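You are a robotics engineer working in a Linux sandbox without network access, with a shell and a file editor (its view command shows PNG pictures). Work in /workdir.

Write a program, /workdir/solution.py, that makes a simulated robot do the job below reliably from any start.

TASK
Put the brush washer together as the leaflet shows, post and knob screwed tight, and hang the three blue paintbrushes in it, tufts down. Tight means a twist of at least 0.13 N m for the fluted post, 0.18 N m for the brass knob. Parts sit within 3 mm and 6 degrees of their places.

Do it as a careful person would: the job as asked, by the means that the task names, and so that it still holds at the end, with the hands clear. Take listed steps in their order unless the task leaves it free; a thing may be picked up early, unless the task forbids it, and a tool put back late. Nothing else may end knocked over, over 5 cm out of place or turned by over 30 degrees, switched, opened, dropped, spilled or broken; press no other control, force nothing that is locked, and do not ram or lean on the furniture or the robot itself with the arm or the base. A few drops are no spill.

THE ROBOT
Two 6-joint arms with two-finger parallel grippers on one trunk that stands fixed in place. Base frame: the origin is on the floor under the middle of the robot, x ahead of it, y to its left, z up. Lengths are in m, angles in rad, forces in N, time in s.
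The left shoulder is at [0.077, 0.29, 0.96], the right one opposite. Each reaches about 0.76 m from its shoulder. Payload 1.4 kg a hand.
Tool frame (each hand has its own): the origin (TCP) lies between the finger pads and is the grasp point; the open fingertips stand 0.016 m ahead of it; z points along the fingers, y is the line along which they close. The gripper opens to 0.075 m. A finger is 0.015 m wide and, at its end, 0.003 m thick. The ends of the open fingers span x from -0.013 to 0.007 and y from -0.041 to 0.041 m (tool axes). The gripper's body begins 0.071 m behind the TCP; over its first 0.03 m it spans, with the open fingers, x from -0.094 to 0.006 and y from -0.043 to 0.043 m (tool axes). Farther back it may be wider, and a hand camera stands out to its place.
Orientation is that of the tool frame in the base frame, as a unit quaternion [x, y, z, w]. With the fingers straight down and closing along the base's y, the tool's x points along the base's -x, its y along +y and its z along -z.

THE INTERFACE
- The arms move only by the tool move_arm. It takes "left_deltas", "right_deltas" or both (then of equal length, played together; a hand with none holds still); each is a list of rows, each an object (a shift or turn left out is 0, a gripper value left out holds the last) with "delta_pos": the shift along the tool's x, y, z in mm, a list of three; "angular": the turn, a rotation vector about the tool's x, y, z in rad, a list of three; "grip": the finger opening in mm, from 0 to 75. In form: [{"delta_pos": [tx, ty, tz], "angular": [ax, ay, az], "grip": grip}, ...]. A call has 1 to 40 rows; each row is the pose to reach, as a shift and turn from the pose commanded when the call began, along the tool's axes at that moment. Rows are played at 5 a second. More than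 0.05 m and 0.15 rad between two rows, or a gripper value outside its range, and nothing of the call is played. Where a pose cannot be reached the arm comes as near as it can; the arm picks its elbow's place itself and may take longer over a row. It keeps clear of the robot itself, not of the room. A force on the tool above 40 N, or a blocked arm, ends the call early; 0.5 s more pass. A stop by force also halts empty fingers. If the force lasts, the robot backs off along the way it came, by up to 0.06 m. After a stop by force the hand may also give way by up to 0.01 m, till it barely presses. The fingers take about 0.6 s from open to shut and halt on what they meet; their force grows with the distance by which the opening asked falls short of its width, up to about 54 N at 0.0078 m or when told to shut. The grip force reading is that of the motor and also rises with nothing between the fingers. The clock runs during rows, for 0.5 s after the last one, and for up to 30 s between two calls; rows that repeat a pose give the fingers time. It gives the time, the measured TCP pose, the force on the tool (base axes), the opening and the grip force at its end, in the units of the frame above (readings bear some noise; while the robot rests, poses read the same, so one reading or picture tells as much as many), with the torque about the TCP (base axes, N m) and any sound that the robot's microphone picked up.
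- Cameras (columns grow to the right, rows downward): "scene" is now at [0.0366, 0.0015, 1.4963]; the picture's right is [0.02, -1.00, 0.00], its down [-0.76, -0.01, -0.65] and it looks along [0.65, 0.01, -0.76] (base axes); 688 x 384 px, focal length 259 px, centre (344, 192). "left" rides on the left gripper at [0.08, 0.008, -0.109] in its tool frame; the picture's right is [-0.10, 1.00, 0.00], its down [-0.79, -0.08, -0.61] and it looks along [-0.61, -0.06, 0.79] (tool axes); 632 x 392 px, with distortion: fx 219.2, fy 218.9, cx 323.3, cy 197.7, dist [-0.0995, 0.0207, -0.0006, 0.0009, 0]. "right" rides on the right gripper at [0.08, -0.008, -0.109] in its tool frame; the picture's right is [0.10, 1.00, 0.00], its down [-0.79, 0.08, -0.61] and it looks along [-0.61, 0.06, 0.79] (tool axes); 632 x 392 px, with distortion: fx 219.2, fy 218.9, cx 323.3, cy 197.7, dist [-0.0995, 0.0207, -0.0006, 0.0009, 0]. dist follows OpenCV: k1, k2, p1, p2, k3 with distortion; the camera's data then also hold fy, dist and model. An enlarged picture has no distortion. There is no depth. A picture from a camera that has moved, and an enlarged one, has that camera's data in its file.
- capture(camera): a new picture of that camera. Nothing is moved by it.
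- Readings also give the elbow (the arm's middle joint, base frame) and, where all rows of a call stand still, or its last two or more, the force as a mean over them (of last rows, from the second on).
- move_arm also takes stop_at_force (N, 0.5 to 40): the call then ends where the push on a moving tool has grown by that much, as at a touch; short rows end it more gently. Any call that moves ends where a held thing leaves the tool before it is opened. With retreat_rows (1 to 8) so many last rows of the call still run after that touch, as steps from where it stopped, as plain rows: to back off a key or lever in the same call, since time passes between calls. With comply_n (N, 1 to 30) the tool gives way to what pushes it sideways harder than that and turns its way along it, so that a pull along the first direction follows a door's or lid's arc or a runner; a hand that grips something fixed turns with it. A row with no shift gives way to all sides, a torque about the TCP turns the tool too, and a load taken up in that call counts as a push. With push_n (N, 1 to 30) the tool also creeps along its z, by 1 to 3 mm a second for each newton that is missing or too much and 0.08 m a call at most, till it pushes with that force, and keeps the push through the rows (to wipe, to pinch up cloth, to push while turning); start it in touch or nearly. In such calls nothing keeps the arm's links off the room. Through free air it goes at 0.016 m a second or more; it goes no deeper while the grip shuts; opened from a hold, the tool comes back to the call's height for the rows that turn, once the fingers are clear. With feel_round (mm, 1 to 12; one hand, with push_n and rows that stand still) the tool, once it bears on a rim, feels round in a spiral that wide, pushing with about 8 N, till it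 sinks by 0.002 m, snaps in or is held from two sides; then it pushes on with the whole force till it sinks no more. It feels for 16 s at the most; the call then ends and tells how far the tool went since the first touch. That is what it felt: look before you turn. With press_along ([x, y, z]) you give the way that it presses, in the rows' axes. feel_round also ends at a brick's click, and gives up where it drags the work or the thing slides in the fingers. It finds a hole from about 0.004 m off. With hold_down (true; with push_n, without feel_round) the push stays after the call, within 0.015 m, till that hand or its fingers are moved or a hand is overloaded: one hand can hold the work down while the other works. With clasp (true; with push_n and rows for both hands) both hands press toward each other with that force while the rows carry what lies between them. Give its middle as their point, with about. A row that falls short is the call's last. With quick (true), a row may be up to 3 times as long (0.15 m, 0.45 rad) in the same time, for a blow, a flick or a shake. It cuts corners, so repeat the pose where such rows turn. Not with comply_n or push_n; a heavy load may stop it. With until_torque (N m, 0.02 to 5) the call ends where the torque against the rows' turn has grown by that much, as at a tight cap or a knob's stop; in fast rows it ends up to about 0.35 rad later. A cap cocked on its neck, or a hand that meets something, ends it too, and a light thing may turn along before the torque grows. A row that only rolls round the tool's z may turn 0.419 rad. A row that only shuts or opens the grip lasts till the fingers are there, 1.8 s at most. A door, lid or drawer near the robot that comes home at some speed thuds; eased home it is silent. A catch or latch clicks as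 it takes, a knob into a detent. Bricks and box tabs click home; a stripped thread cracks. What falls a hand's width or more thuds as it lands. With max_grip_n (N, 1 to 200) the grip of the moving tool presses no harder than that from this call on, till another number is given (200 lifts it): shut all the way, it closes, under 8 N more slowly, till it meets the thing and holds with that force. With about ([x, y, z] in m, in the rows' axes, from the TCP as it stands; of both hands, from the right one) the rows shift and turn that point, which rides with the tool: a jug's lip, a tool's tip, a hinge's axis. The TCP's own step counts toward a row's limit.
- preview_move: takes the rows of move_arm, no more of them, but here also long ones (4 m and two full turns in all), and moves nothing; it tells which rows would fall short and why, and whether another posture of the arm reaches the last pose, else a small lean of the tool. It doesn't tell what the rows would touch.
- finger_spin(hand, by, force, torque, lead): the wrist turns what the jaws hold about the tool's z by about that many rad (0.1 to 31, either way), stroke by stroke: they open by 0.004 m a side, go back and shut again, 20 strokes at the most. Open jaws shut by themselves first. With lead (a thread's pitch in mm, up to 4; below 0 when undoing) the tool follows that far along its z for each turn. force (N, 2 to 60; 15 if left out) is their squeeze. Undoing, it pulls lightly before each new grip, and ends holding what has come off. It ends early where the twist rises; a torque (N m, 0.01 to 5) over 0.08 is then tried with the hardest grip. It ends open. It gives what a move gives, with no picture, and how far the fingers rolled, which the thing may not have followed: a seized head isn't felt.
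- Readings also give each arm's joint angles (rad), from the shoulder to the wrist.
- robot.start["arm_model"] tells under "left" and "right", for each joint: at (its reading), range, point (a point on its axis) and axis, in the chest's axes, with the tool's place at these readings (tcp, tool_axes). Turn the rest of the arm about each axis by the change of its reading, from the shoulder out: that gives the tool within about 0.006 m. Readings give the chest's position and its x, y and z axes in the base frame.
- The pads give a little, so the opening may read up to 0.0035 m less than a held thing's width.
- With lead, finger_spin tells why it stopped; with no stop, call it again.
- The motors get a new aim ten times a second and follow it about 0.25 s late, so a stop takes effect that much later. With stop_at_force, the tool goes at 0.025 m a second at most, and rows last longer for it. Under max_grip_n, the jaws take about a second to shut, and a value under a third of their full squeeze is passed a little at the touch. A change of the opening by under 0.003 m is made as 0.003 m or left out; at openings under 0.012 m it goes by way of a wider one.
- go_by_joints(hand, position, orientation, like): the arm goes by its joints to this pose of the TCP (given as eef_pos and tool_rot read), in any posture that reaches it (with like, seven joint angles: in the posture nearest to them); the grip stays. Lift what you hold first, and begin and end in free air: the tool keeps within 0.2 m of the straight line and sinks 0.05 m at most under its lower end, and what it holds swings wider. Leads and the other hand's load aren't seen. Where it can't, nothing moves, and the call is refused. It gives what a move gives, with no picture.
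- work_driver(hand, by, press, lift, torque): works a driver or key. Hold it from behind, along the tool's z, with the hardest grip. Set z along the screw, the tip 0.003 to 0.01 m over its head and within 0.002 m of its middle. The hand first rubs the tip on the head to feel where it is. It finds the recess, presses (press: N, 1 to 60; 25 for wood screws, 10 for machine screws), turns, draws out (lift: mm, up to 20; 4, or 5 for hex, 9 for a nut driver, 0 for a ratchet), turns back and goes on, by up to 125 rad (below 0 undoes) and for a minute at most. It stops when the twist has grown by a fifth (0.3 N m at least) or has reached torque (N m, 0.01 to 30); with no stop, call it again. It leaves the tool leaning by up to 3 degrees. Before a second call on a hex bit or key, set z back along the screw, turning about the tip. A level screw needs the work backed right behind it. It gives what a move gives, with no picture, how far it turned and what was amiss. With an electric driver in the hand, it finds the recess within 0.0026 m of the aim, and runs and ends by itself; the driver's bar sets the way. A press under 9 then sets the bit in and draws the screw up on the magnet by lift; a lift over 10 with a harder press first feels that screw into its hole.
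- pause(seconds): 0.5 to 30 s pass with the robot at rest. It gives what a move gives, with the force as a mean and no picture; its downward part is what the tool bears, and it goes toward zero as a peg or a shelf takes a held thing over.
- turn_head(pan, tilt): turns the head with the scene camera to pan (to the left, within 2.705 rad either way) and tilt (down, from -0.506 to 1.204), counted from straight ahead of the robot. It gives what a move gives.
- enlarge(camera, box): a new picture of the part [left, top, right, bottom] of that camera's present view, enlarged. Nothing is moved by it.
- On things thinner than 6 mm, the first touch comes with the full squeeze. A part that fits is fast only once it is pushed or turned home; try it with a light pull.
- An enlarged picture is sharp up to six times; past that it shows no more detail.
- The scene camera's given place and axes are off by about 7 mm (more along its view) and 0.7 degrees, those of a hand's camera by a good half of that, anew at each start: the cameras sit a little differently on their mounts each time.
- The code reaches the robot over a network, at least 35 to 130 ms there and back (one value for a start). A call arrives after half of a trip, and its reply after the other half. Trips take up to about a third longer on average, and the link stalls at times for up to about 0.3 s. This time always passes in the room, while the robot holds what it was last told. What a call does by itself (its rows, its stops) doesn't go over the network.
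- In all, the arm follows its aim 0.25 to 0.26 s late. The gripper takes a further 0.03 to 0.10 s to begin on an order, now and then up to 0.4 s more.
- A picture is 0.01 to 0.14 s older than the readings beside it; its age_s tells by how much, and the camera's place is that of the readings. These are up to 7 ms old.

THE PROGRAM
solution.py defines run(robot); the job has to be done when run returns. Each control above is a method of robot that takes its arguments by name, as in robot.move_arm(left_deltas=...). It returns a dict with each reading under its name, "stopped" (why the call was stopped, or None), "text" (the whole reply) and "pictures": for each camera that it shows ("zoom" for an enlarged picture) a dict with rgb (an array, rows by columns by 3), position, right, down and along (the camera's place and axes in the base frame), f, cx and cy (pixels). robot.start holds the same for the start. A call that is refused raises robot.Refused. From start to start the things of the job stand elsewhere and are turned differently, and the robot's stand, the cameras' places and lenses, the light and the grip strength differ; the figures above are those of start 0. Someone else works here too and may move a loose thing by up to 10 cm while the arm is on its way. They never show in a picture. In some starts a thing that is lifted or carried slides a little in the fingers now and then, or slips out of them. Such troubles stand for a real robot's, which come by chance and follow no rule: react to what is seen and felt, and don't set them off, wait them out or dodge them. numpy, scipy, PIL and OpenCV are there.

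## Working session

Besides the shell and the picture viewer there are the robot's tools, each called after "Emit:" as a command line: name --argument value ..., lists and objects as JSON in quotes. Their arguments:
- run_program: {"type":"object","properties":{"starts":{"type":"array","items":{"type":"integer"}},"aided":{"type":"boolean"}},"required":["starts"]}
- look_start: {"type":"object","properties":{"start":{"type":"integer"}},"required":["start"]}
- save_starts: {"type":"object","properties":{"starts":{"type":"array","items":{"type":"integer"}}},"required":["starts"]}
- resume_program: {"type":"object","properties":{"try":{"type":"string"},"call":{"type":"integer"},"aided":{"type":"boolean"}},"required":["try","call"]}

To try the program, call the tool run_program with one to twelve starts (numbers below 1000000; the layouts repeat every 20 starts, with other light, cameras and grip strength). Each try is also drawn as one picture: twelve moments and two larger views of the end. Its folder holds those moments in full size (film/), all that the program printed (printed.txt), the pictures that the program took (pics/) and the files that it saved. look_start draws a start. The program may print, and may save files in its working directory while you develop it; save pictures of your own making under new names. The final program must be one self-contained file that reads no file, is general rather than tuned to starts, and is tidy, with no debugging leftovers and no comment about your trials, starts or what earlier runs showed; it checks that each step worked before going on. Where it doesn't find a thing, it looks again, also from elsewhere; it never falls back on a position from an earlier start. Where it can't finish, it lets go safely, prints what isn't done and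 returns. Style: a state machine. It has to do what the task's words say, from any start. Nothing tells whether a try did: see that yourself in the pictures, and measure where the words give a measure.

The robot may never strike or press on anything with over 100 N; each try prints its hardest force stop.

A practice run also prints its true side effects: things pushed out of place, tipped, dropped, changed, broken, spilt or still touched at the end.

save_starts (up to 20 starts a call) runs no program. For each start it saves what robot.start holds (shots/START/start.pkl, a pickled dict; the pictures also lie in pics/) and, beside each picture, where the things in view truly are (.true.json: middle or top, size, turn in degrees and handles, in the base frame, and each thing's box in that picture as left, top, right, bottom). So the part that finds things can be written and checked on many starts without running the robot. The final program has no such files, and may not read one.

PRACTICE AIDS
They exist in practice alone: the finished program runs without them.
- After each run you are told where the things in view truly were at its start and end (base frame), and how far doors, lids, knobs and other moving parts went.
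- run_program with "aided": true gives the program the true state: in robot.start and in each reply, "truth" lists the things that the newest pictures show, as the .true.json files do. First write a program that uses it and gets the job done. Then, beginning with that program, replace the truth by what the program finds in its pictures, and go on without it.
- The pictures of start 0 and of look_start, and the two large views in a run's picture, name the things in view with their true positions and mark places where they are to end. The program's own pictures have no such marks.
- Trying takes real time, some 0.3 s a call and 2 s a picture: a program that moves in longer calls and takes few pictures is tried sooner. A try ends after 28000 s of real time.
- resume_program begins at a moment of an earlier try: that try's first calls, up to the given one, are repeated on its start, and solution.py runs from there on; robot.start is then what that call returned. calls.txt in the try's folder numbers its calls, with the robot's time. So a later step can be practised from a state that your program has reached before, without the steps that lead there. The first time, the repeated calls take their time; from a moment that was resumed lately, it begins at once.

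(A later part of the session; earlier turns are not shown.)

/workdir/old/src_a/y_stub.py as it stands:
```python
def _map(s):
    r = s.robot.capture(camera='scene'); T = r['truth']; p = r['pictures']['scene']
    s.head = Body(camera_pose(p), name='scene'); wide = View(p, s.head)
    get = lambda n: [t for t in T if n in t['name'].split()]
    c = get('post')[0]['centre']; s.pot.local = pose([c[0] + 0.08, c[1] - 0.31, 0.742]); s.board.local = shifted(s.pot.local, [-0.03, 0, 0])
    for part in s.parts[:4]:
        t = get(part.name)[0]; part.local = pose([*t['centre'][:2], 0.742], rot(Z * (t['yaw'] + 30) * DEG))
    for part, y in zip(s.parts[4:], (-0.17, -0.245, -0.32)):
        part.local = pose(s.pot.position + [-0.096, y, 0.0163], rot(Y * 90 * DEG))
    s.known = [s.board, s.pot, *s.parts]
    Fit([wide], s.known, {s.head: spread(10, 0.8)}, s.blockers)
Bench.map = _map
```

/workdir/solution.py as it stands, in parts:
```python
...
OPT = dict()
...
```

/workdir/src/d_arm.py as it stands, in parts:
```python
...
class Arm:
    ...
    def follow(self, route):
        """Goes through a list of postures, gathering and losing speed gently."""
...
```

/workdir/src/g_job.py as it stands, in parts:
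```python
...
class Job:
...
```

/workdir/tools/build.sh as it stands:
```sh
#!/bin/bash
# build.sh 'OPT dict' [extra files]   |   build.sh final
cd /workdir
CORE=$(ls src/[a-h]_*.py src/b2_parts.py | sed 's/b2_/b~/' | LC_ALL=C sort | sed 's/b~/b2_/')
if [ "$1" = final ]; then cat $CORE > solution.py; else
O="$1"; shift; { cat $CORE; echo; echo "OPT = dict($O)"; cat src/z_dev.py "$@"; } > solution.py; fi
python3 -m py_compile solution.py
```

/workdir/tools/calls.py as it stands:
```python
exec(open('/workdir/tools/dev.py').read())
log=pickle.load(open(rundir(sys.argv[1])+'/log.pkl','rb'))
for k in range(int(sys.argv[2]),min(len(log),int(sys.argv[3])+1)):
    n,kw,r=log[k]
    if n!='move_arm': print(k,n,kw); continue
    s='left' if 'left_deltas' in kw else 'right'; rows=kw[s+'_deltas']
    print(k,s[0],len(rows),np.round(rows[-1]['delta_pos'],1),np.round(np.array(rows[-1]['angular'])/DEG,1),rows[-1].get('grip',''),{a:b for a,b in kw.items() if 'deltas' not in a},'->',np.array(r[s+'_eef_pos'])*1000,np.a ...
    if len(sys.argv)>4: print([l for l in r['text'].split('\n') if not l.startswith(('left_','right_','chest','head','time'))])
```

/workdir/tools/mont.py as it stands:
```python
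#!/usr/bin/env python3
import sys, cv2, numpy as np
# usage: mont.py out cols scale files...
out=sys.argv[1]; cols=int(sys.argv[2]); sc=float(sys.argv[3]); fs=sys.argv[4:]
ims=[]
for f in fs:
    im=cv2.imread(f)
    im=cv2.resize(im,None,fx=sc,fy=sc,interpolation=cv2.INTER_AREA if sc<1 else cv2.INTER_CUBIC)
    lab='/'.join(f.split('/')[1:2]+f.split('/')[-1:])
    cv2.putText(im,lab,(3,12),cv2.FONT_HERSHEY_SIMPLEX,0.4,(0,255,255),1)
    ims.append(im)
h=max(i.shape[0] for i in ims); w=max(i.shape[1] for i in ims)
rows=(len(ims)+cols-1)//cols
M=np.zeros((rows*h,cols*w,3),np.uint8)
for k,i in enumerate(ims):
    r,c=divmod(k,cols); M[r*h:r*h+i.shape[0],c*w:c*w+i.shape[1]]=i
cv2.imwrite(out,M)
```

View /workdir/v/a.png

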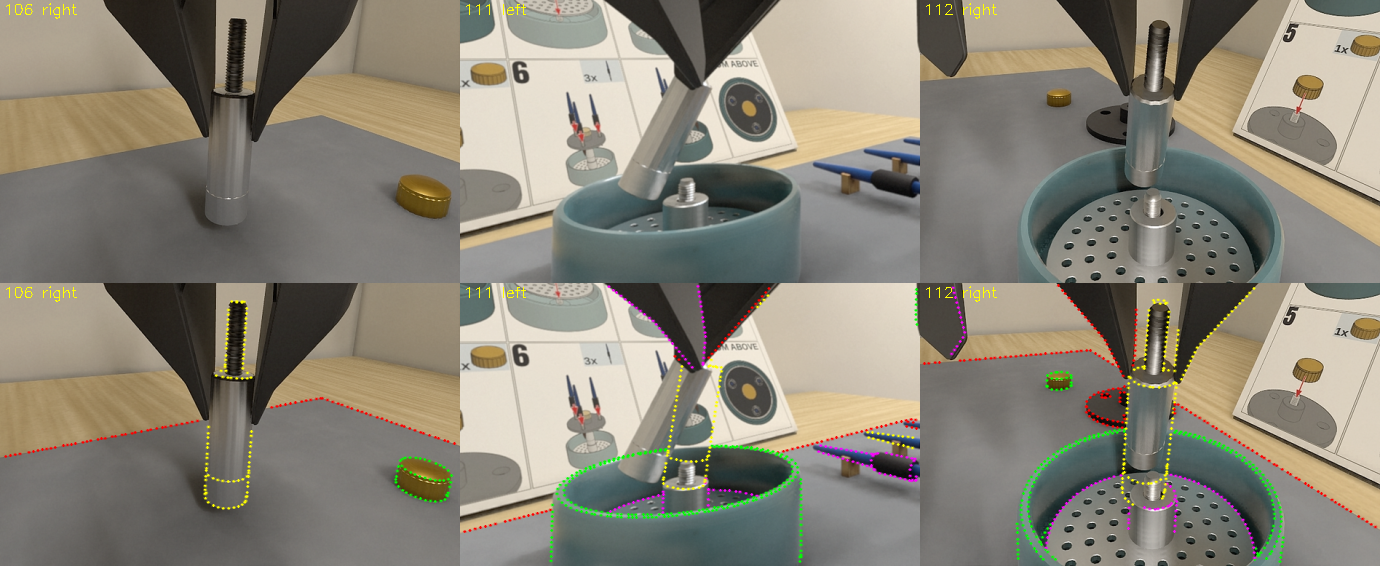

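```bash
cd /workdir && cat > src/x4.py <<'E'
def _survey(job):
    bench = job.bench; OPT['fits'] = 0
    for arm in bench.arms: arm.follow([arm.parked])
    bench.robot.turn_head(pan=0.0, tilt=1.1); bench.map()
Job.survey = _survey
E
tools/build.sh "" src/y_stub.py src/x4.py
```

```text
(no output)
```

Emit:
run_program --starts '[104,107,109,111,114,116]' --aided true

```text
start 104: the program ran to its end; ended at 10 s after 8 calls; force stops 0; side effects: none; picture: runs/016_start104/film.png
truly, at the start (base frame, m): washer sieve middle [0.31, 0.147, 0.753], turned -144.0 degrees; brush holder disc middle [0.445, 0.205, 0.752], turned 168.0 degrees; blue paintbrush middle [0.359, -0.165, 0.758], turned -90.0 degrees; blue paintbrush middle [0.359, -0.24, 0.758], turned -90.0 degrees; blue paintbrush middle [0.359, -0.315, 0.758], turned -90.0 degrees; fluted post middle [0.29, 0.315, 0.787], turned -90.0 degrees; brass knob middle [0.215, 0.343, 0.75], turned 67.0 degrees; washer pot middle [0.37, 0.005, 0.767], turned -90.0 degrees; brush washer board middle [0.34, 0.005, 0.744], turned -90.0 degrees; brush washer leaflet middle [0.656, 0.077, 0.863], turned -88.0 degrees
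truly, at the end (base frame, m): washer sieve middle [0.31, 0.147, 0.753], turned -144.0 degrees; brush holder disc middle [0.445, 0.205, 0.752], turned 168.0 degrees; blue paintbrush middle [0.359, -0.165, 0.758], turned -90.0 degrees; blue paintbrush middle [0.359, -0.24, 0.758], turned -90.0 degrees; blue paintbrush middle [0.359, -0.315, 0.758], turned -90.0 degrees; fluted post middle [0.29, 0.315, 0.787], turned -90.0 degrees; brass knob middle [0.215, 0.343, 0.75], turned 67.0 degrees

start 107: the program ran to its end; ended at 10 s after 8 calls; force stops 0; side effects: none; picture: runs/016_start107/film.png
truly, at the start (base frame, m): washer sieve middle [0.253, 0.295, 0.753], turned -56.0 degrees; brush holder disc middle [0.429, 0.302, 0.752], turned 45.0 degrees; blue paintbrush middle [0.36, -0.065, 0.758], turned -90.0 degrees; blue paintbrush middle [0.36, -0.14, 0.758], turned -90.0 degrees; blue paintbrush middle [0.36, -0.215, 0.758], turned -90.0 degrees; fluted post middle [0.29, 0.415, 0.787], turned -90.0 degrees; brass knob middle [0.389, 0.45, 0.75], turned -144.0 degrees; washer pot middle [0.37, 0.105, 0.767], turned -90.0 degrees; brush washer board middle [0.34, 0.105, 0.744], turned -90.0 degrees; brush washer leaflet middle [0.634, 0.198, 0.863], turned -88.0 degrees
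truly, at the end (base frame, m): washer sieve middle [0.253, 0.295, 0.753], turned -56.0 degrees; brush holder disc middle [0.429, 0.302, 0.752], turned 45.0 degrees; blue paintbrush middle [0.36, -0.065, 0.758], turned -90.0 degrees; blue paintbrush middle [0.36, -0.14, 0.758], turned -90.0 degrees; blue paintbrush middle [0.36, -0.215, 0.758], turned -90.0 degrees; fluted post middle [0.29, 0.415, 0.787], turned -90.0 degrees; brass knob middle [0.389, 0.45, 0.75], turned -144.0 degrees; washer pot middle [0.37, 0.105, 0.767], turned -90.0 degrees; brush washer board middle [0.34, 0.105, 0.744], turned -90.0 degrees

start 109: the program ran to its end; ended at 8 s after 8 calls; force stops 0; side effects: none; picture: runs/016_start109/film.png
truly, at the start (base frame, m): washer sieve middle [0.341, 0.172, 0.753], turned 99.0 degrees; brush holder disc middle [0.515, 0.305, 0.752], turned -90.0 degrees; blue paintbrush middle [0.46, -0.065, 0.758], turned -90.0 degrees; blue paintbrush middle [0.46, -0.14, 0.758], turned -90.0 degrees; blue paintbrush middle [0.46, -0.215, 0.758], turned -90.0 degrees; fluted post middle [0.39, 0.415, 0.787], turned -90.0 degrees; brass knob middle [0.307, 0.395, 0.75], turned 126.0 degrees; washer pot middle [0.47, 0.105, 0.767], turned -90.0 degrees; brush washer board middle [0.44, 0.105, 0.744], turned -90.0 degrees
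truly, at the end (base frame, m): washer sieve middle [0.341, 0.172, 0.753], turned 99.0 degrees; brush holder disc middle [0.515, 0.305, 0.752], turned -90.0 degrees; blue paintbrush middle [0.46, -0.065, 0.758], turned -90.0 degrees; blue paintbrush middle [0.46, -0.14, 0.758], turned -90.0 degrees; blue paintbrush middle [0.46, -0.215, 0.758], turned -90.0 degrees; fluted post middle [0.39, 0.415, 0.787], turned -90.0 degrees; brass knob middle [0.307, 0.395, 0.75], turned 126.0 degrees

start 111: the program ran to its end; ended at 10 s after 8 calls; force stops 0; side effects: none; picture: runs/016_start111/film.png
truly, at the start (base frame, m): washer sieve middle [0.226, 0.281, 0.753], turned 103.0 degrees; brush holder disc middle [0.439, 0.27, 0.752], turned 125.0 degrees; blue paintbrush middle [0.36, -0.065, 0.758], turned -90.0 degrees; blue paintbrush middle [0.36, -0.14, 0.758], turned -90.0 degrees; blue paintbrush middle [0.36, -0.215, 0.758], turned -90.0 degrees; fluted post middle [0.29, 0.415, 0.787], turned -90.0 degrees; brass knob middle [0.312, 0.371, 0.75], turned -143.0 degrees; washer pot middle [0.37, 0.105, 0.767], turned -90.0 degrees; brush washer board middle [0.34, 0.105, 0.744], turned -90.0 degrees; brush washer leaflet middle [0.67, 0.056, 0.863], turned -95.0 degrees
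truly, at the end (base frame, m): washer sieve middle [0.226, 0.281, 0.753], turned 103.0 degrees; brush holder disc middle [0.439, 0.27, 0.752], turned 125.0 degrees; blue paintbrush middle [0.36, -0.065, 0.758], turned -90.0 degrees; blue paintbrush middle [0.36, -0.14, 0.758], turned -90.0 degrees; blue paintbrush middle [0.36, -0.215, 0.758], turned -90.0 degrees; fluted post middle [0.29, 0.415, 0.787], turned -90.0 degrees; brass knob middle [0.312, 0.371, 0.75], turned -143.0 degrees; washer pot middle [0.37, 0.105, 0.767], turned -90.0 degrees; brush washer board middle [0.34, 0.105, 0.744], turned -90.0 degrees

start 114: the program ran to its end; ended at 9 s after 8 calls; force stops 0; side effects: none; picture: runs/016_start114/film.png
truly, at the start (base frame, m): washer sieve middle [0.391, 0.191, 0.753], turned -64.0 degrees; brush holder disc middle [0.631, 0.164, 0.752], turned 5.0 degrees; blue paintbrush middle [0.509, -0.165, 0.758], turned -90.0 degrees; blue paintbrush middle [0.509, -0.24, 0.758], turned -90.0 degrees; blue paintbrush middle [0.509, -0.315, 0.758], turned -90.0 degrees; fluted post middle [0.44, 0.315, 0.787], turned -90.0 degrees; brass knob middle [0.616, 0.391, 0.75], turned -41.0 degrees; brush washer board middle [0.49, 0.005, 0.744], turned -90.0 degrees; washer pot middle [0.52, 0.005, 0.767], turned -90.0 degrees
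truly, at the end (base frame, m): washer sieve middle [0.391, 0.191, 0.753], turned -64.0 degrees; brush holder disc middle [0.631, 0.164, 0.752], turned 5.0 degrees; blue paintbrush middle [0.509, -0.165, 0.758], turned -90.0 degrees; blue paintbrush middle [0.509, -0.24, 0.758], turned -90.0 degrees; blue paintbrush middle [0.509, -0.315, 0.758], turned -90.0 degrees; fluted post middle [0.44, 0.315, 0.787], turned -90.0 degrees; brass knob middle [0.616, 0.391, 0.75], turned -41.0 degrees

start 116: the program ran to its end; ended at 9 s after 8 calls; force stops 0; side effects: none; picture: runs/016_start116/film.png
truly, at the start (base frame, m): washer sieve middle [0.289, 0.285, 0.753], turned -17.0 degrees; brush holder disc middle [0.503, 0.319, 0.752], turned -77.0 degrees; blue paintbrush middle [0.409, -0.065, 0.758], turned -90.0 degrees; blue paintbrush middle [0.409, -0.14, 0.758], turned -90.0 degrees; blue paintbrush middle [0.409, -0.215, 0.758], turned -90.0 degrees; fluted post middle [0.34, 0.415, 0.787], turned -90.0 degrees; brass knob middle [0.306, 0.481, 0.75], turned -128.0 degrees; washer pot middle [0.42, 0.105, 0.767], turned -90.0 degrees; brush washer board middle [0.39, 0.105, 0.744], turned -90.0 degrees; brush washer leaflet middle [0.674, 0.001, 0.863], turned -88.0 degrees
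truly, at the end (base frame, m): washer sieve middle [0.289, 0.285, 0.753], turned -17.0 degrees; brush holder disc middle [0.503, 0.319, 0.752], turned -77.0 degrees; blue paintbrush middle [0.409, -0.065, 0.758], turned -90.0 degrees; blue paintbrush middle [0.409, -0.14, 0.758], turned -90.0 degrees; blue paintbrush middle [0.409, -0.215, 0.758], turned -90.0 degrees; fluted post middle [0.34, 0.415, 0.787], turned -90.0 degrees; brass knob middle [0.306, 0.481, 0.75], turned -128.0 degrees; washer pot middle [0.42, 0.105, 0.767], turned -90.0 degrees; brush washer board middle [0.39, 0.105, 0.744], turned -90.0 degrees
```

```bash
cd /workdir; ls -la --time-style=full-iso runs/016*/st/0000* runs/016*/log.pkl | cut -c41-49,65-; cat runs/016*/dbg.txt | cut -c1-200; python3 tools/mont.py v/a.png 3 0.66 runs/016*/pics/005_scene.png; cat runs/016_start104/pics/006_zoom.json | tr -d ' \n' | cut -c1-700; echo;  cat runs/016_start104/pics/005_scene.json | tr -d ' \n' | cut -c1-600;  python3 tools/calls.py 16.104 5 8
```

```text
1 07:18:000 runs/016_start104/log.pkl
1 07:17:500 runs/016_start107/log.pkl
1 07:18:000 runs/016_start109/log.pkl
1 07:17:500 runs/016_start111/log.pkl
1 07:17:500 runs/016_start114/log.pkl
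1 07:17:500 runs/016_start116/log.pkl
{"position":[0.021,-0.0,1.479],"right":[-0.0002,-1.0,0.0],"down":[-0.8904,0.0002,-0.4552],"along":[0.4552,-0.0001,-0.8904],"f":881.0,"cx":76.8,"cy":38.4,"age_s":0.05}

{"position":[0.021,-0.0,1.479],"right":[-0.0002,-1.0,0.0],"down":[-0.8904,0.0002,-0.4552],"along":[0.4552,-0.0001,-0.8904],"f":275.3,"cx":344.0,"cy":192.0,"age_s":0.05}
5 enlarge {'camera': 'scene', 'box': [320, 193, 535, 287]}
6 enlarge {'camera': 'scene', 'box': [152, 193, 366, 287]}
7 enlarge {'camera': 'scene', 'box': [322, 145, 516, 225]}
8 enlarge {'camera': 'scene', 'box': [171, 145, 364, 225]}ls: cannot access 'runs/016*/st/0000*': No such file or directory
```

View /workdir/v/a.png

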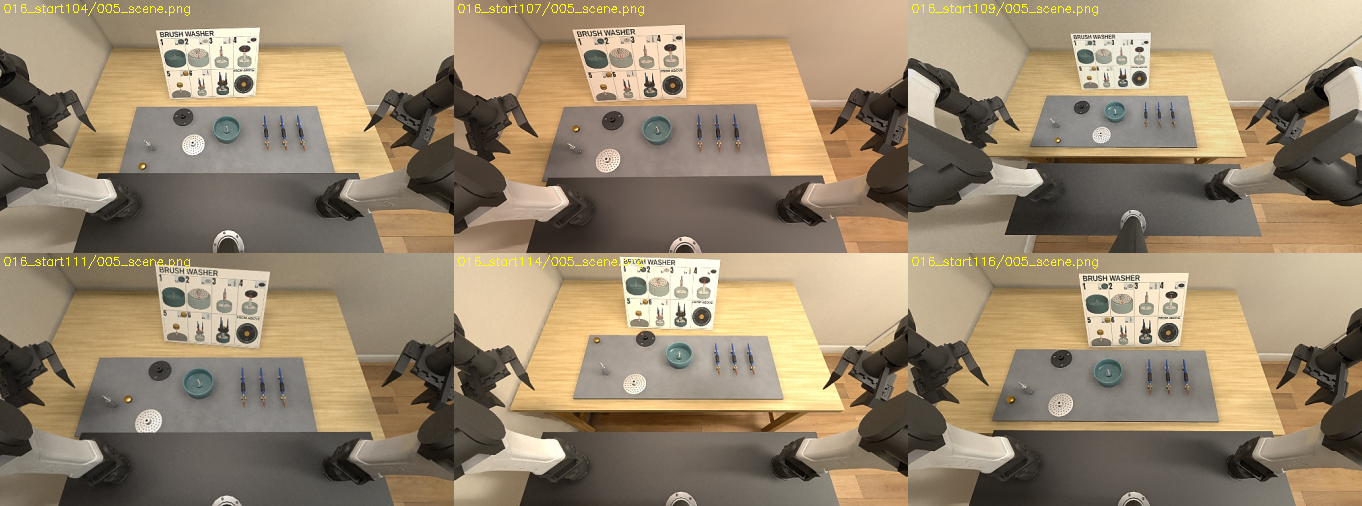

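```bash
cd /workdir && wc -l src/*.py tools/* && cat src/a_head.py src/b_shapes.py src/b2_parts.py
```

```text
   105 src/a_head.py
    64 src/b2_parts.py
   108 src/b_shapes.py
   220 src/c_vision.py
   216 src/d_arm.py
    37 src/e1.py
    45 src/e2.py
    43 src/e3.py
    98 src/e_bench.py
    65 src/explib.py
   132 src/f_plan.py
   274 src/g_job.py
    26 src/x1.py
    20 src/x2.py
    18 src/x3.py
     5 src/x4.py
    21 src/y_stub.py
    80 src/z_dev.py
     2 tools/brief.sh
     7 tools/build.sh
    20 tools/cal0.py
    15 tools/cal1.py
     8 tools/calls.py
    41 tools/dev.py
    42 tools/dims.py
    17 tools/dims1.py
    82 tools/dims2.py
     6 tools/edit.py
    18 tools/fing.py
    28 tools/fing2.py
    15 tools/fing3.py
    23 tools/fric.py
    19 tools/fric2.py
    45 tools/kin.py
    21 tools/kinerr.py
    17 tools/lib.py
    17 tools/mont.py
    33 tools/plan0.py
    13 tools/see.py
    13 tools/show.py
    14 tools/slab.py
    16 tools/stiff.py
    13 tools/t1.py
    17 tools/t2.py
     9 tools/thread.py
    10 tools/truths.py
    97 tools/vis0.py
  2255 total
import collections
import itertools

import cv2
import numpy as np
from scipy.linalg import block_diag
from scipy.spatial import ConvexHull
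from scipy.spatial.distance import cdist
from scipy.spatial.transform import Rotation

MM = 0.001
DEG = np.pi / 180
X, Y, Z = np.eye(3)


class Trouble(Exception):
    """A step has not gone as it should."""


# ---------------------------------------------------------------------------------------------
# Poses (4 x 4 matrices) and twists (shift and rotation vector about a pose's own origin)
# ---------------------------------------------------------------------------------------------

def rot(vector):
    return cv2.Rodrigues(np.asarray(vector, float))[0]


def rotvec(matrix):
    return Rotation.from_matrix(matrix).as_rotvec()


def pose(position=(0, 0, 0), axes=np.eye(3)):
    out = np.eye(4)
    out[:3, :3], out[:3, 3] = axes, position
    return out


def inverse(frame):
    return pose(-frame[:3, :3].T @ frame[:3, 3], frame[:3, :3].T)


def carry(frame, points):
    return np.asarray(points, float) @ frame[:3, :3].T + frame[:3, 3]


def shifted(frame, shift):
    return pose(frame[:3, 3] + shift, frame[:3, :3])


def twisted(frame, twist):
    return pose(frame[:3, 3] + twist[:3], rot(twist[3:]) @ frame[:3, :3])


def twist_to(goal, frame):
    return np.r_[goal[:3, 3] - frame[:3, 3], rotvec(goal[:3, :3] @ frame[:3, :3].T)]


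def swung(frame, point, vector):
    """The pose turned by a rotation vector about a point."""
    return pose(point, rot(vector)) @ shifted(frame, -np.asarray(point))


def norm(vector):
    return np.linalg.norm(vector, axis=-1)


def unit(vector):
    return vector / (norm(vector)[..., None] + 1e-12)


def turn_between(start, end):
    """The shortest rotation vector that takes one direction to another."""
    axis = np.cross(start, end)
    return unit(axis) * np.arctan2(norm(axis), start @ end)


def slant(frame):
    """The angle between a pose's z and the vertical."""
    return np.arccos(np.clip(frame[2, 2], -1, 1))


def spread(shift, turn):
    """A twist covariance from standard deviations in mm and degrees (one number or three each)."""
    return np.diag(np.r_[np.ones(3) * shift * MM, np.ones(3) * turn * DEG] ** 2 + 1e-12)


def hinge(axis, angles, point=np.zeros(3)):
    """Poses that turn space about a line, one for each angle."""
    cross = np.cross(np.eye(3), axis)
    angles = np.asarray(angles, float)[..., None, None]
    out = np.tile(np.eye(4), angles.shape)
    out[..., :3, :3] += np.sin(angles) * cross + (1 - np.cos(angles)) * (cross @ cross)
    out[..., :3, 3] = point - out[..., :3, :3] @ point
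    return out


def angle_about(axis, start, end):
    along = (start @ axis) * (end @ axis)
    return np.arctan2(np.cross(start, end) @ axis, (start * end).sum(-1) - along)


def carry_each(frames, points):
    return points @ np.swapaxes(frames[..., :3, :3], -1, -2) + frames[..., None, :3, 3]


# ---------------------------------------------------------------------------------------------
# Shapes (sizes in mm)
# ---------------------------------------------------------------------------------------------

class Lathed:
    """A shape that is round about its z.

    rings:  circular edges (z, radius) or (z, radius, x, y)
    walls:  cones (z0, radius0, z1, radius1) whose two side lines show
    solids: tubes (z0, z1, inner radius, outer radius) that hide what lies behind them
    """

    def __init__(self, rings, walls, solids, tolerance=0.15):
        self.walls, self.solids = np.array(walls) * MM, np.array(solids) * MM
        self.tolerance = tolerance * MM
        self.height, self.radius = self.solids[:, 1].max(), self.solids[:, 3].max()
        self.skin = np.array([(x, y, z) for z0, z1, _, outer in self.solids
                              for z in np.linspace(z0, z1, 2 + int((z1 - z0) / 0.015))
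                              for x, y in around(outer, 4 + int(outer / 0.003))])
        self.rings = []
        for z, radius, *middle in rings:
            angles = np.linspace(0, 2 * np.pi, int(12 + 4 * radius), endpoint=False)
            out = np.c_[np.cos(angles), np.sin(angles), 0 * angles]
            self.rings.append(((radius * out + [*(middle or (0, 0)), z]) * MM, np.cross(Z, out)))

    def edges(self, eye):
        """Points, tangents and edge numbers of the outline as seen from a point."""
        curves = list(self.rings)
        for (z0, r0, z1, r1), side in itertools.product(self.walls, (-1, 1)):
            cosine = (r0 + (r1 - r0) * (eye[2] - z0) / (z1 - z0)) / max(norm(eye[:2]), 1e-6)
            if abs(cosine) < 0.95:
                angle = np.arctan2(eye[1], eye[0]) + side * np.arccos(cosine)
                out = np.array([np.cos(angle), np.sin(angle), 0])
                curves.append(segment(r0 * out + z0 * Z, r1 * out + z1 * Z, MM))
        return joined(curves)

    def hides(self, points, eye, own):
        """Which points are hidden from the eye; the shape's own edges get the benefit of doubt."""
        margin = -0.3 * MM if own else 0.6 * MM
        rays = eye - points
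        rise = np.where(np.abs(rays[:, 2]) < 1e-9, 1e-9, rays[:, 2])
        closest = -(points[:, :2] * rays[:, :2]).sum(1) / (norm(rays[:, :2]) ** 2 + 1e-12)
        hidden = np.zeros(len(points), bool)
        for z0, z1, inner, outer in self.solids:
            ends = np.sort([(z0 - margin - points[:, 2]) / rise, (z1 + margin - points[:, 2]) / rise], 0)
            enter, leave = np.clip(ends, 0, 1)
            radii = norm(points[:, :2] + np.array([enter, leave, np.clip(closest, enter, leave)])[..., None]
                         * rays[:, :2])
            hidden |= (leave > enter) & (radii.min(0) < outer + margin) & (radii.max(0) > inner - margin)
        return hidden

    def distance(self, points):
        radius, z = norm(points[..., :2])[..., None], points[..., 2:]
        z0, z1, inner, outer = self.solids.T
        aside = np.maximum(radius - outer, np.where(inner > 0, inner - radius, -1))
        along = np.maximum(z0 - z, z - z1)
        return (np.hypot(aside.clip(0), along.clip(0)) + np.maximum(aside, along).clip(None, 0)).min(-1)


class Faceted:
    """A shape with straight edges (pairs of points) and convex blocks (lists of corners)."""

    def __init__(self, lines, blocks, step, tolerance=0.15, margin=1.0):
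        self.tolerance, self.margin = tolerance * MM, margin * MM
        self.lines = [segment(*np.array(line) * MM, step * MM) for line in lines]
        self.blocks = [np.unique(ConvexHull(np.array(block) * MM).equations.round(6), axis=0) for block in blocks]

    def edges(self, eye):
        return joined(self.lines)

    def hides(self, points, eye, own):
        hidden = np.zeros(len(points), bool)
        for planes in self.blocks:
            outside = points @ planes[:, :3].T + planes[:, 3] - (-0.3 * MM if own else self.margin)
            rate = (eye - points) @ planes[:, :3].T
            crossing = -outside / np.where(np.abs(rate) < 1e-12, 1e-12, rate)
            enter = np.where(rate < 0, crossing, 0).max(1).clip(0, None)
            hidden |= enter < np.where(rate >= 0, crossing, 1).min(1).clip(None, 1)
        return hidden

    def distance(self, points):
        return np.min([(points @ planes[:, :3].T + planes[:, 3]).max(-1) for planes in self.blocks], 0)


def segment(start, end, step):
    count = max(3, int(norm(end - start) / step))
    shares = (np.arange(count)[:, None] + 0.5) / count
    return start + shares * (end - start), np.tile(unit(end - start), (count, 1))


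def joined(curves):
    labels = [np.full(len(points), k) for k, (points, _) in enumerate(curves)]
    return (*map(np.vstack, zip(*curves)), np.concatenate(labels))


def around(radius, count, phase=0.0):
    angles = phase + 2 * np.pi * np.arange(count) / count
    return np.c_[radius * np.cos(angles), radius * np.sin(angles)]


def box(xs, ys, zs):
    return list(itertools.product(xs, ys, zs))


def loop(corners):
    return list(zip(corners, corners[1:] + corners[:1]))


BOARD_CORNERS = [(165, 430), (165, -430), (-165, -430), (-165, 430)]
BOARD = Faceted(loop([(x, y, 0) for x, y in BOARD_CORNERS]) + loop([(x, y, -12) for x, y in BOARD_CORNERS]),
                [box((-165, 165), (-430, 430), (-12, 0))], step=2.5, tolerance=0.2, margin=-5)
POT = Lathed(rings=[(46.2, 53.9), (46.2, 56.55), (51.2, 3), (18.2, 12), (12.3, 52.5), (1.8, 57.6)],
             walls=[(2, 58.05, 43, 58.05), (19, 4, 49, 4)],
             solids=[(0, 44, 54, 57.7), (44, 45.6, 54.2, 56.4), (0, 9, 0, 57), (0, 17.7, 0, 11.8), (0, 50, 0, 3.9)])
SIEVE = Lathed(rings=[(3.1, 47.8), (23, 10.3), (23, 4.35)], walls=[(4, 11, 21, 11)],
               solids=[(0.3, 2.8, 0, 47.7), (0, 22.6, 4.5, 10.8)])
POST = Lathed(rings=[(59.4, 9.65), (91.1, 2.9), (13.3, 10), (0.3, 9.8)],
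              walls=[(1, 10, 12, 10), (14, 9.92, 59, 9.92), (62, 3.9, 89, 3.9)],
              solids=[(0, 59.5, 0, 9.6), (0, 90, 0, 3.8)])
HOLES = around(34.05, 3)
DISC = Lathed(rings=[(6, 46), (0.7, 46), (21.1, 11.45), (21, 4.4)] + [(6.1, 5.63, x, y) for x, y in HOLES],
              walls=[(7, 11.8, 20, 11.8)], solids=[(0.3, 5.7, 0, 45.8), (0, 20.7, 4.6, 11.5)])
KNOB = Lathed(rings=[(0.8, 13.65), (14, 13.5)], walls=[(1, 13.9, 12, 13.9)], solids=[(0, 13.8, 0, 13.4), (0, 16, 0, 8)])
BRUSH = Lathed(rings=[(23.9, 3.1), (52.2, 4), (66.1, 7.4), (103.1, 5.25)],
               walls=[(1, 0.8, 10, 2.9), (10, 2.9, 18, 3.95), (25, 2.95, 51, 4.05), (53, 4.1, 65, 4.3),
                      (67, 7.97, 98, 7.97), (99.5, 7.25, 103.5, 5.25), (105, 5.03, 169, 2.54)],
               solids=[(0, 10, 0, 1), (10, 52, 0, 3), (52, 66, 0, 4.1), (66.3, 99, 0, 7.8), (99, 130, 0, 4),
                       (130, 171, 0, 2.4)])


def finger_shape(side):
    """One finger, about the middle of its pad, in tool axes."""
    lines = [((6.52, 21, -43.5), (6.97, 7.56, -13)), ((6.97, 7.56, -13), (7.35, 2.45, 13)),
             ((6.76, 2.4, 14), (6.76, 0.4, 14)), ((5.1, 0, 14.5), (-6.8, 0, 14.7)),
             ((-6.8, 0, 14.7), (-32.4, 0.7, -19))]
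    waist = box((7, -28), (0, 7.6), [-13])
    blocks = [box((7.3, -6.8), (0, 2.4), [14.6]) + waist, waist + box((6.5, -62), (0, 25), [-50]),
              box((6.5, -94), (0, 27), (-45, -70))]
    return Faceted(np.array(lines) * [1, side, 1], np.array(blocks) * [1, side, 1], step=0.5, tolerance=0.1)


FINGERS = {side: finger_shape(side) for side in (-1, 1)}
PALM = Faceted([], [box((-94, 8), (-48, 48), (-59, -101)), box((-78, -12), (-33, 33), (-100, -280))], step=1)
FINGER_BALLS = MM * np.array([(x, thick / 2, z, max(thick / 2, 2.5))
                              for z, back, thick in ((13.3, -8, 3), (8, -13, 4), (2, -17, 5), (-5, -22, 6.5),
                                                     (-13, -28, 8), (-23, -37, 13), (-35, -49, 19), (-54, -94, 29))
                              for x in np.linspace(back + thick / 2, 7 - thick / 2, 4 + int(z < 5))])
HAND_BALLS = MM * np.array([(x, y, -80, 27) for x in (-74, -43, -12) for y in (-26, 0, 26)]
                           + [(-45, 0, -125, 40), (-45, 0, -165, 44), (-82, 0, -108, 22)]
                           + [(10, 0, -130, 18), (35, 3, -132, 18), (60, 6, -130, 18), (86, 8, -117, 27)])
PAD = 8 * MM * Z
DOWN = pose(axes=np.diag([-1, 1, -1]))
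MIDDLE = pose([0.4, 0, 0.8])
LEVER = np.array([1, 1, 1, 0.1, 0.1, 0.1])
LEAST_BEND = 0.2
JOINT_STIFFNESS = np.array([80, 80, 80, 10, 10, 10])


TRUNK = Faceted([], [box((-200, 162), (-445, 445), (770, 862)), box((-60, 40), (-60, 60), (860, 1400))], step=1)
LEAFLET_ZONE = Faceted([], [box((178, 500), (-380, 380), [-12]) + box((355, 500), (-380, 380), [260])], step=1)
WALLS = Faceted([], [box((-900, 900), (660 * side, 900 * side), (-300, 900)) for side in (-1, 1)], step=1)
TABLE = Faceted([], [box((-900, 900), (-900, 900), (-300, -12))], step=1)
REST = Lathed(rings=[], walls=[], solids=[(0, 15, 0, 8)])

Kind = collections.namedtuple("Kind", "name shape waist width squeeze entry seat torque")
KINDS = [Kind("sieve", SIEVE, 3 * MM, 22 * MM, 30, 51 * MM, 18 * MM, None),
         Kind("post", POST, 35 * MM, 20 * MM, 30, 51 * MM, 41 * MM, 0.13),
         Kind("disc", DISC, 6 * MM, 23.5 * MM, 30, 132 * MM, 101 * MM, None),
         Kind("knob", KNOB, 0.5 * MM, 28 * MM, 30, 132 * MM, 122 * MM, 0.18),
         *[Kind("brush", BRUSH, 77 * MM, 16 * MM, 20, 107 * MM, 41 * MM, None)] * 3]
```

```bash
cd /workdir && cat src/c_vision.py
```

```text
# ---------------------------------------------------------------------------------------------
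# Pictures, and the fitting of outlines to their edges
# ---------------------------------------------------------------------------------------------

class Body:
    """A frame, with or without a shape, whose pose is given relative to a parent frame."""

    def __init__(self, local, shape=None, parent=None, name=""):
        self.local, self.shape, self.parent, self.name = local, shape, parent, name

    @property
    def base(self):
        return np.eye(4) if self.parent is None else self.parent.world

    @property
    def world(self):
        return self.base @ self.local

    @property
    def position(self):
        return self.world[:3, 3]

    @property
    def skin(self):
        return carry(self.world, self.shape.skin)

    def rides_on(self, other):
        return self is other or (self.parent is not None and self.parent.rides_on(other))

    def put(self, world, parent=None):
        self.parent = parent
        self.local = inverse(self.base) @ world


def camera_pose(picture):
    left, _, right = np.linalg.svd(np.array([picture["right"], picture["down"], picture["along"]]).T)
    return pose(picture["position"], left @ right)


class View:
    """A picture and the camera frame that it was taken from."""

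    def __init__(self, picture, camera):
        self.camera = camera
        self.rgb = np.asarray(picture["rgb"])
        self.size = np.array(self.rgb.shape[1::-1])
        self.focal = np.array([picture["f"], picture.get("fy", picture["f"])])
        self.centre = np.array([picture["cx"], picture["cy"]]) - 0.5
        self.distortion = picture.get("dist")
        self.smooth = cv2.GaussianBlur(self.rgb.astype(np.float32), (0, 0), 0.8)
        self.grain = 0.15 + float(np.median(norm(np.diff(self.smooth[::4], axis=1))))

    def project(self, points):
        """Pixels of points in the base frame; what is behind the camera lands far outside."""
        local = carry(inverse(self.camera.world), points)
        flat = local[..., :2] / np.maximum(local[..., 2:], 1e-3)
        if self.distortion is not None:
            k1, k2, p1, p2, k3 = self.distortion
            x, y = np.moveaxis(np.clip(flat, -4, 4), -1, 0)
            r2 = x * x + y * y
            gain = 1 + r2 * (k1 + r2 * (k2 + r2 * k3))
            flat = np.stack([x * gain + 2 * p1 * x * y + p2 * (r2 + 2 * x * x),
                             y * gain + 2 * p2 * x * y + p1 * (r2 + 2 * y * y)], -1)
        return np.where(local[..., 2:] > 0.02, flat * self.focal + self.centre, -1e4)

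    def on_level(self, pixels, height):
        """Where the rays of pixels meet a level plane (for pictures without distortion)."""
        flat = (np.atleast_2d(pixels) - self.centre) / self.focal
        frame = self.camera.world
        rays = np.c_[flat, np.ones(len(flat))] @ frame[:3, :3].T
        return frame[:3, 3] + rays * (height - frame[2, 3]) / np.minimum(rays[:, 2:], -1e-3)

    def shows(self, pixels, margin=3):
        return ((pixels >= margin) & (pixels <= self.size - 1 - margin)).all(-1)

    def sample(self, pixels, image=None):
        """Interpolated values at a two-dimensional array of pixels."""
        return cv2.remap(self.smooth if image is None else image, pixels.astype(np.float32), None,
                         cv2.INTER_LINEAR, borderMode=cv2.BORDER_REPLICATE)

    def edges_across(self, pixels, normals, reach, keep=6):
        """Offsets (px) and strengths (0 to 1) of the best edges on a line through each pixel."""
        steps = np.arange(-np.ceil(reach.max()) - 1, np.ceil(reach.max()) + 1.1, 0.5)
        line = pixels[:, None] + steps[:, None] * normals[:, None]
        along = (normals[:, ::-1] * [-1, 1])[:, None]
        strips = [self.sample(line + side * along) for side in (-2, 0, 2)]
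        mean = sum(strips) / 3
        slope = norm(mean[:, 2:] - mean[:, :-2])
        askew = norm(strips[2] - strips[0])[:, 2:-2] / 4
        before, here, after = slope[:, :-2], slope[:, 1:-1], slope[:, 2:]
        offsets = steps[2:-2] + 0.25 * (before - after) / np.minimum(before - 2 * here + after, -1e-6)
        clear = np.maximum(here - 1.5 * askew - 0.7 * self.grain, 0)
        strength = clear / (clear + 1.5 * self.grain + 0.02 * mean[:, 2:-2].mean(-1))
        strength *= (here >= before) & (here > after) & self.shows(line[:, 2:-2], 2)
        strength *= np.abs(steps[2:-2]) <= reach[:, None]
        best = np.argsort(-strength, axis=1)[:, :keep]
        strength = np.take_along_axis(strength, best, 1)
        return np.where(strength > 0, np.take_along_axis(offsets, best, 1), 1e3), strength


def outline(view, body, blockers, spacing=7):
    """The visible edge points of a body in a view: points, pixels, normals and edge numbers."""
    eye, frame = view.camera.position, body.world
    points, tangents, labels = body.shape.edges(carry(inverse(frame), eye))
    points, tangents = carry(frame, points), tangents @ frame[:3, :3].T
    pixels = view.project(points)
    length = np.cumsum(np.minimum(norm(np.diff(pixels, axis=0, prepend=1e4)), spacing)) // spacing
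    keep = np.flatnonzero((np.diff(length, prepend=-1) > 0) & view.shows(pixels))
    for other in blockers:
        if len(keep):
            back = inverse(other.world)
            keep = keep[~other.shape.hides(carry(back, points[keep]), carry(back, eye), other is body)]
    along = unit(view.project(points[keep] + 1e-4 * tangents[keep]) - pixels[keep])
    return points[keep], pixels[keep], along[:, ::-1] * [-1, 1], labels[keep]


class Fit:
    """Moves some frames until the outlines of bodies lie on the edges in the views.

    `loose` maps each frame that may move to the covariance of its twist, in its parent's axes.
    Afterwards `support` tells for each body which share of its outline was met by an edge,
    `seen` how many outline points were in view, and `covariance` how sure each frame now is.
    """

    def __init__(self, views, bodies, loose, blockers, rounds=(1, 0.4, 0.1, 0)):
        self.views, self.bodies, self.blockers = views, bodies, blockers
        self.frames = list(loose)
        self.prior = block_diag(*loose.values())
        self.stiffness = np.linalg.inv(self.prior)
        self.random = np.random.default_rng(0)
        self.support, self.seen = dict.fromkeys(bodies, 0.0), dict.fromkeys(bodies, 0)
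        self.covariance, self.merit = dict(loose), dict.fromkeys(bodies, 0.0)
        anchors = [frame.local for frame in self.frames]
        for scale in rounds:
            self.drift = np.concatenate([twist_to(f.local, a) for f, a in zip(self.frames, anchors)])
            if not self._gather(scale):
                return
            guesses = self._guess(scale) if scale else [np.zeros(len(self.drift))]
            steps = np.array([self._polish(guess) for guess in guesses])
            step = steps[self._rate(steps).argmax()]
            for frame, twist in zip(self.frames, step.reshape(-1, 6)):
                frame.local = twisted(frame.local, twist)
        self._report(step)

    def _gather(self, scale):
        """Collects outline points, how they move with each frame, and the edges near them."""
        rows = []
        for view, (number, body) in itertools.product(self.views, enumerate(self.bodies)):
            points, pixels, normals, labels = outline(view, body, self.blockers)
            if len(points) < 3:
                continue
            pull = np.stack([((view.project(points + 1e-5 * axis) - pixels) * normals).sum(1) / 1e-5
                             for axis in (X, Y, Z)], 1)
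            columns = []
            for frame in self.frames:
                axes = frame.base[:3, :3] * (int(body.rides_on(frame)) - int(view.camera.rides_on(frame)))
                columns += [pull @ axes, np.cross(points - frame.position, pull) @ axes]
            slopes = np.hstack(columns)
            blur = np.hypot(0.55, body.shape.tolerance * norm(pull))
            doubt = scale * np.sqrt(((slopes @ self.prior) * slopes).sum(1))
            offsets, strengths = view.edges_across(pixels, normals, np.minimum(3 * (doubt + blur), 60))
            weights = np.minimum(1, np.sqrt(12 / np.bincount(labels)[labels]))
            rows.append((slopes, blur, offsets, strengths, weights, np.full(len(points), number)))
        if rows:
            (self.slopes, self.blur, self.offsets, self.strengths,
             self.weights, self.owners) = map(np.concatenate, zip(*rows))
        return bool(rows) and self.strengths.any()

    def _match(self, steps, widen=1.0):
        """For each step, outline point and nearby edge: the miss in pixels and the agreement."""
        miss = self.offsets - (steps @ self.slopes.T)[..., None]
        return miss, self.strengths / (1 + (miss / (1.5 * widen * self.blur[:, None])) ** 2) ** 2

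    def _rate(self, steps, widen=1.0):
        total = steps + self.drift
        strain = ((total @ self.stiffness) * total).sum(1)
        return self._match(steps, widen)[1].max(-1) @ self.weights - 0.5 * strain

    def _guess(self, scale, count=200, keep=5):
        """Draws poses by pinning random outline points to random edges; returns the best."""
        means = np.zeros((count, len(self.drift)))
        covariances = np.tile(self.prior * scale ** 2, (count, 1, 1))
        chance = self.strengths.max(1) * self.weights * self.slopes.any(1) + 1e-9
        chance /= np.sqrt(np.bincount(self.owners, chance))[self.owners]
        each = np.arange(count)
        for _ in range(8 + len(self.drift)):
            point = self.random.choice(len(chance), count, p=chance / chance.sum())
            slope = self.slopes[point]
            gain = np.einsum("hij,hj->hi", covariances, slope)
            variance = (gain * slope).sum(1) + (1.5 * self.blur[point]) ** 2
            miss = self.offsets[point] - (means * slope).sum(1)[:, None]
            odds = self.strengths[point] ** 2 * np.exp(-0.5 * miss ** 2 / variance[:, None])
            pick = (odds / self.random.exponential(size=odds.shape)).argmax(1)
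            used = (odds[each, pick] > 0.02) / variance
            means += gain * (used * miss[each, pick])[:, None]
            covariances -= used[:, None, None] * gain[:, :, None] * gain[:, None, :]
        return [np.zeros(len(self.drift)), *means[np.argsort(-self._rate(means, 2.0))[:keep]]]

    def _normal_equations(self, step, widen):
        miss, agreement = self._match(step, widen)
        nearest = np.arange(len(miss)), agreement.argmax(1)
        weighted = self.slopes.T * (agreement[nearest] * self.weights / self.blur ** 2)
        return (weighted @ self.slopes + self.stiffness,
                weighted @ miss[nearest] - self.stiffness @ (step + self.drift))

    def _polish(self, step):
        for widen in (3, 2.5, 2, 2, 1.5, 1.5, 1, 1, 1):
            step = step + np.linalg.solve(*self._normal_equations(step, widen))
        return step

    def _report(self, step):
        covariance = np.linalg.inv(self._normal_equations(step, 1)[0])
        for k, frame in enumerate(self.frames):
            self.covariance[frame] = covariance[6 * k:6 * k + 6, 6 * k:6 * k + 6]
        agreement = self._match(step)[1].max(1)
        for number, body in enumerate(self.bodies):
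            own = agreement[self.owners == number]
            self.seen[body], self.merit[body] = len(own), float((own - 0.15).sum())
            self.support[body] = float((own > 0.12).sum() / max(len(own), 1))
```

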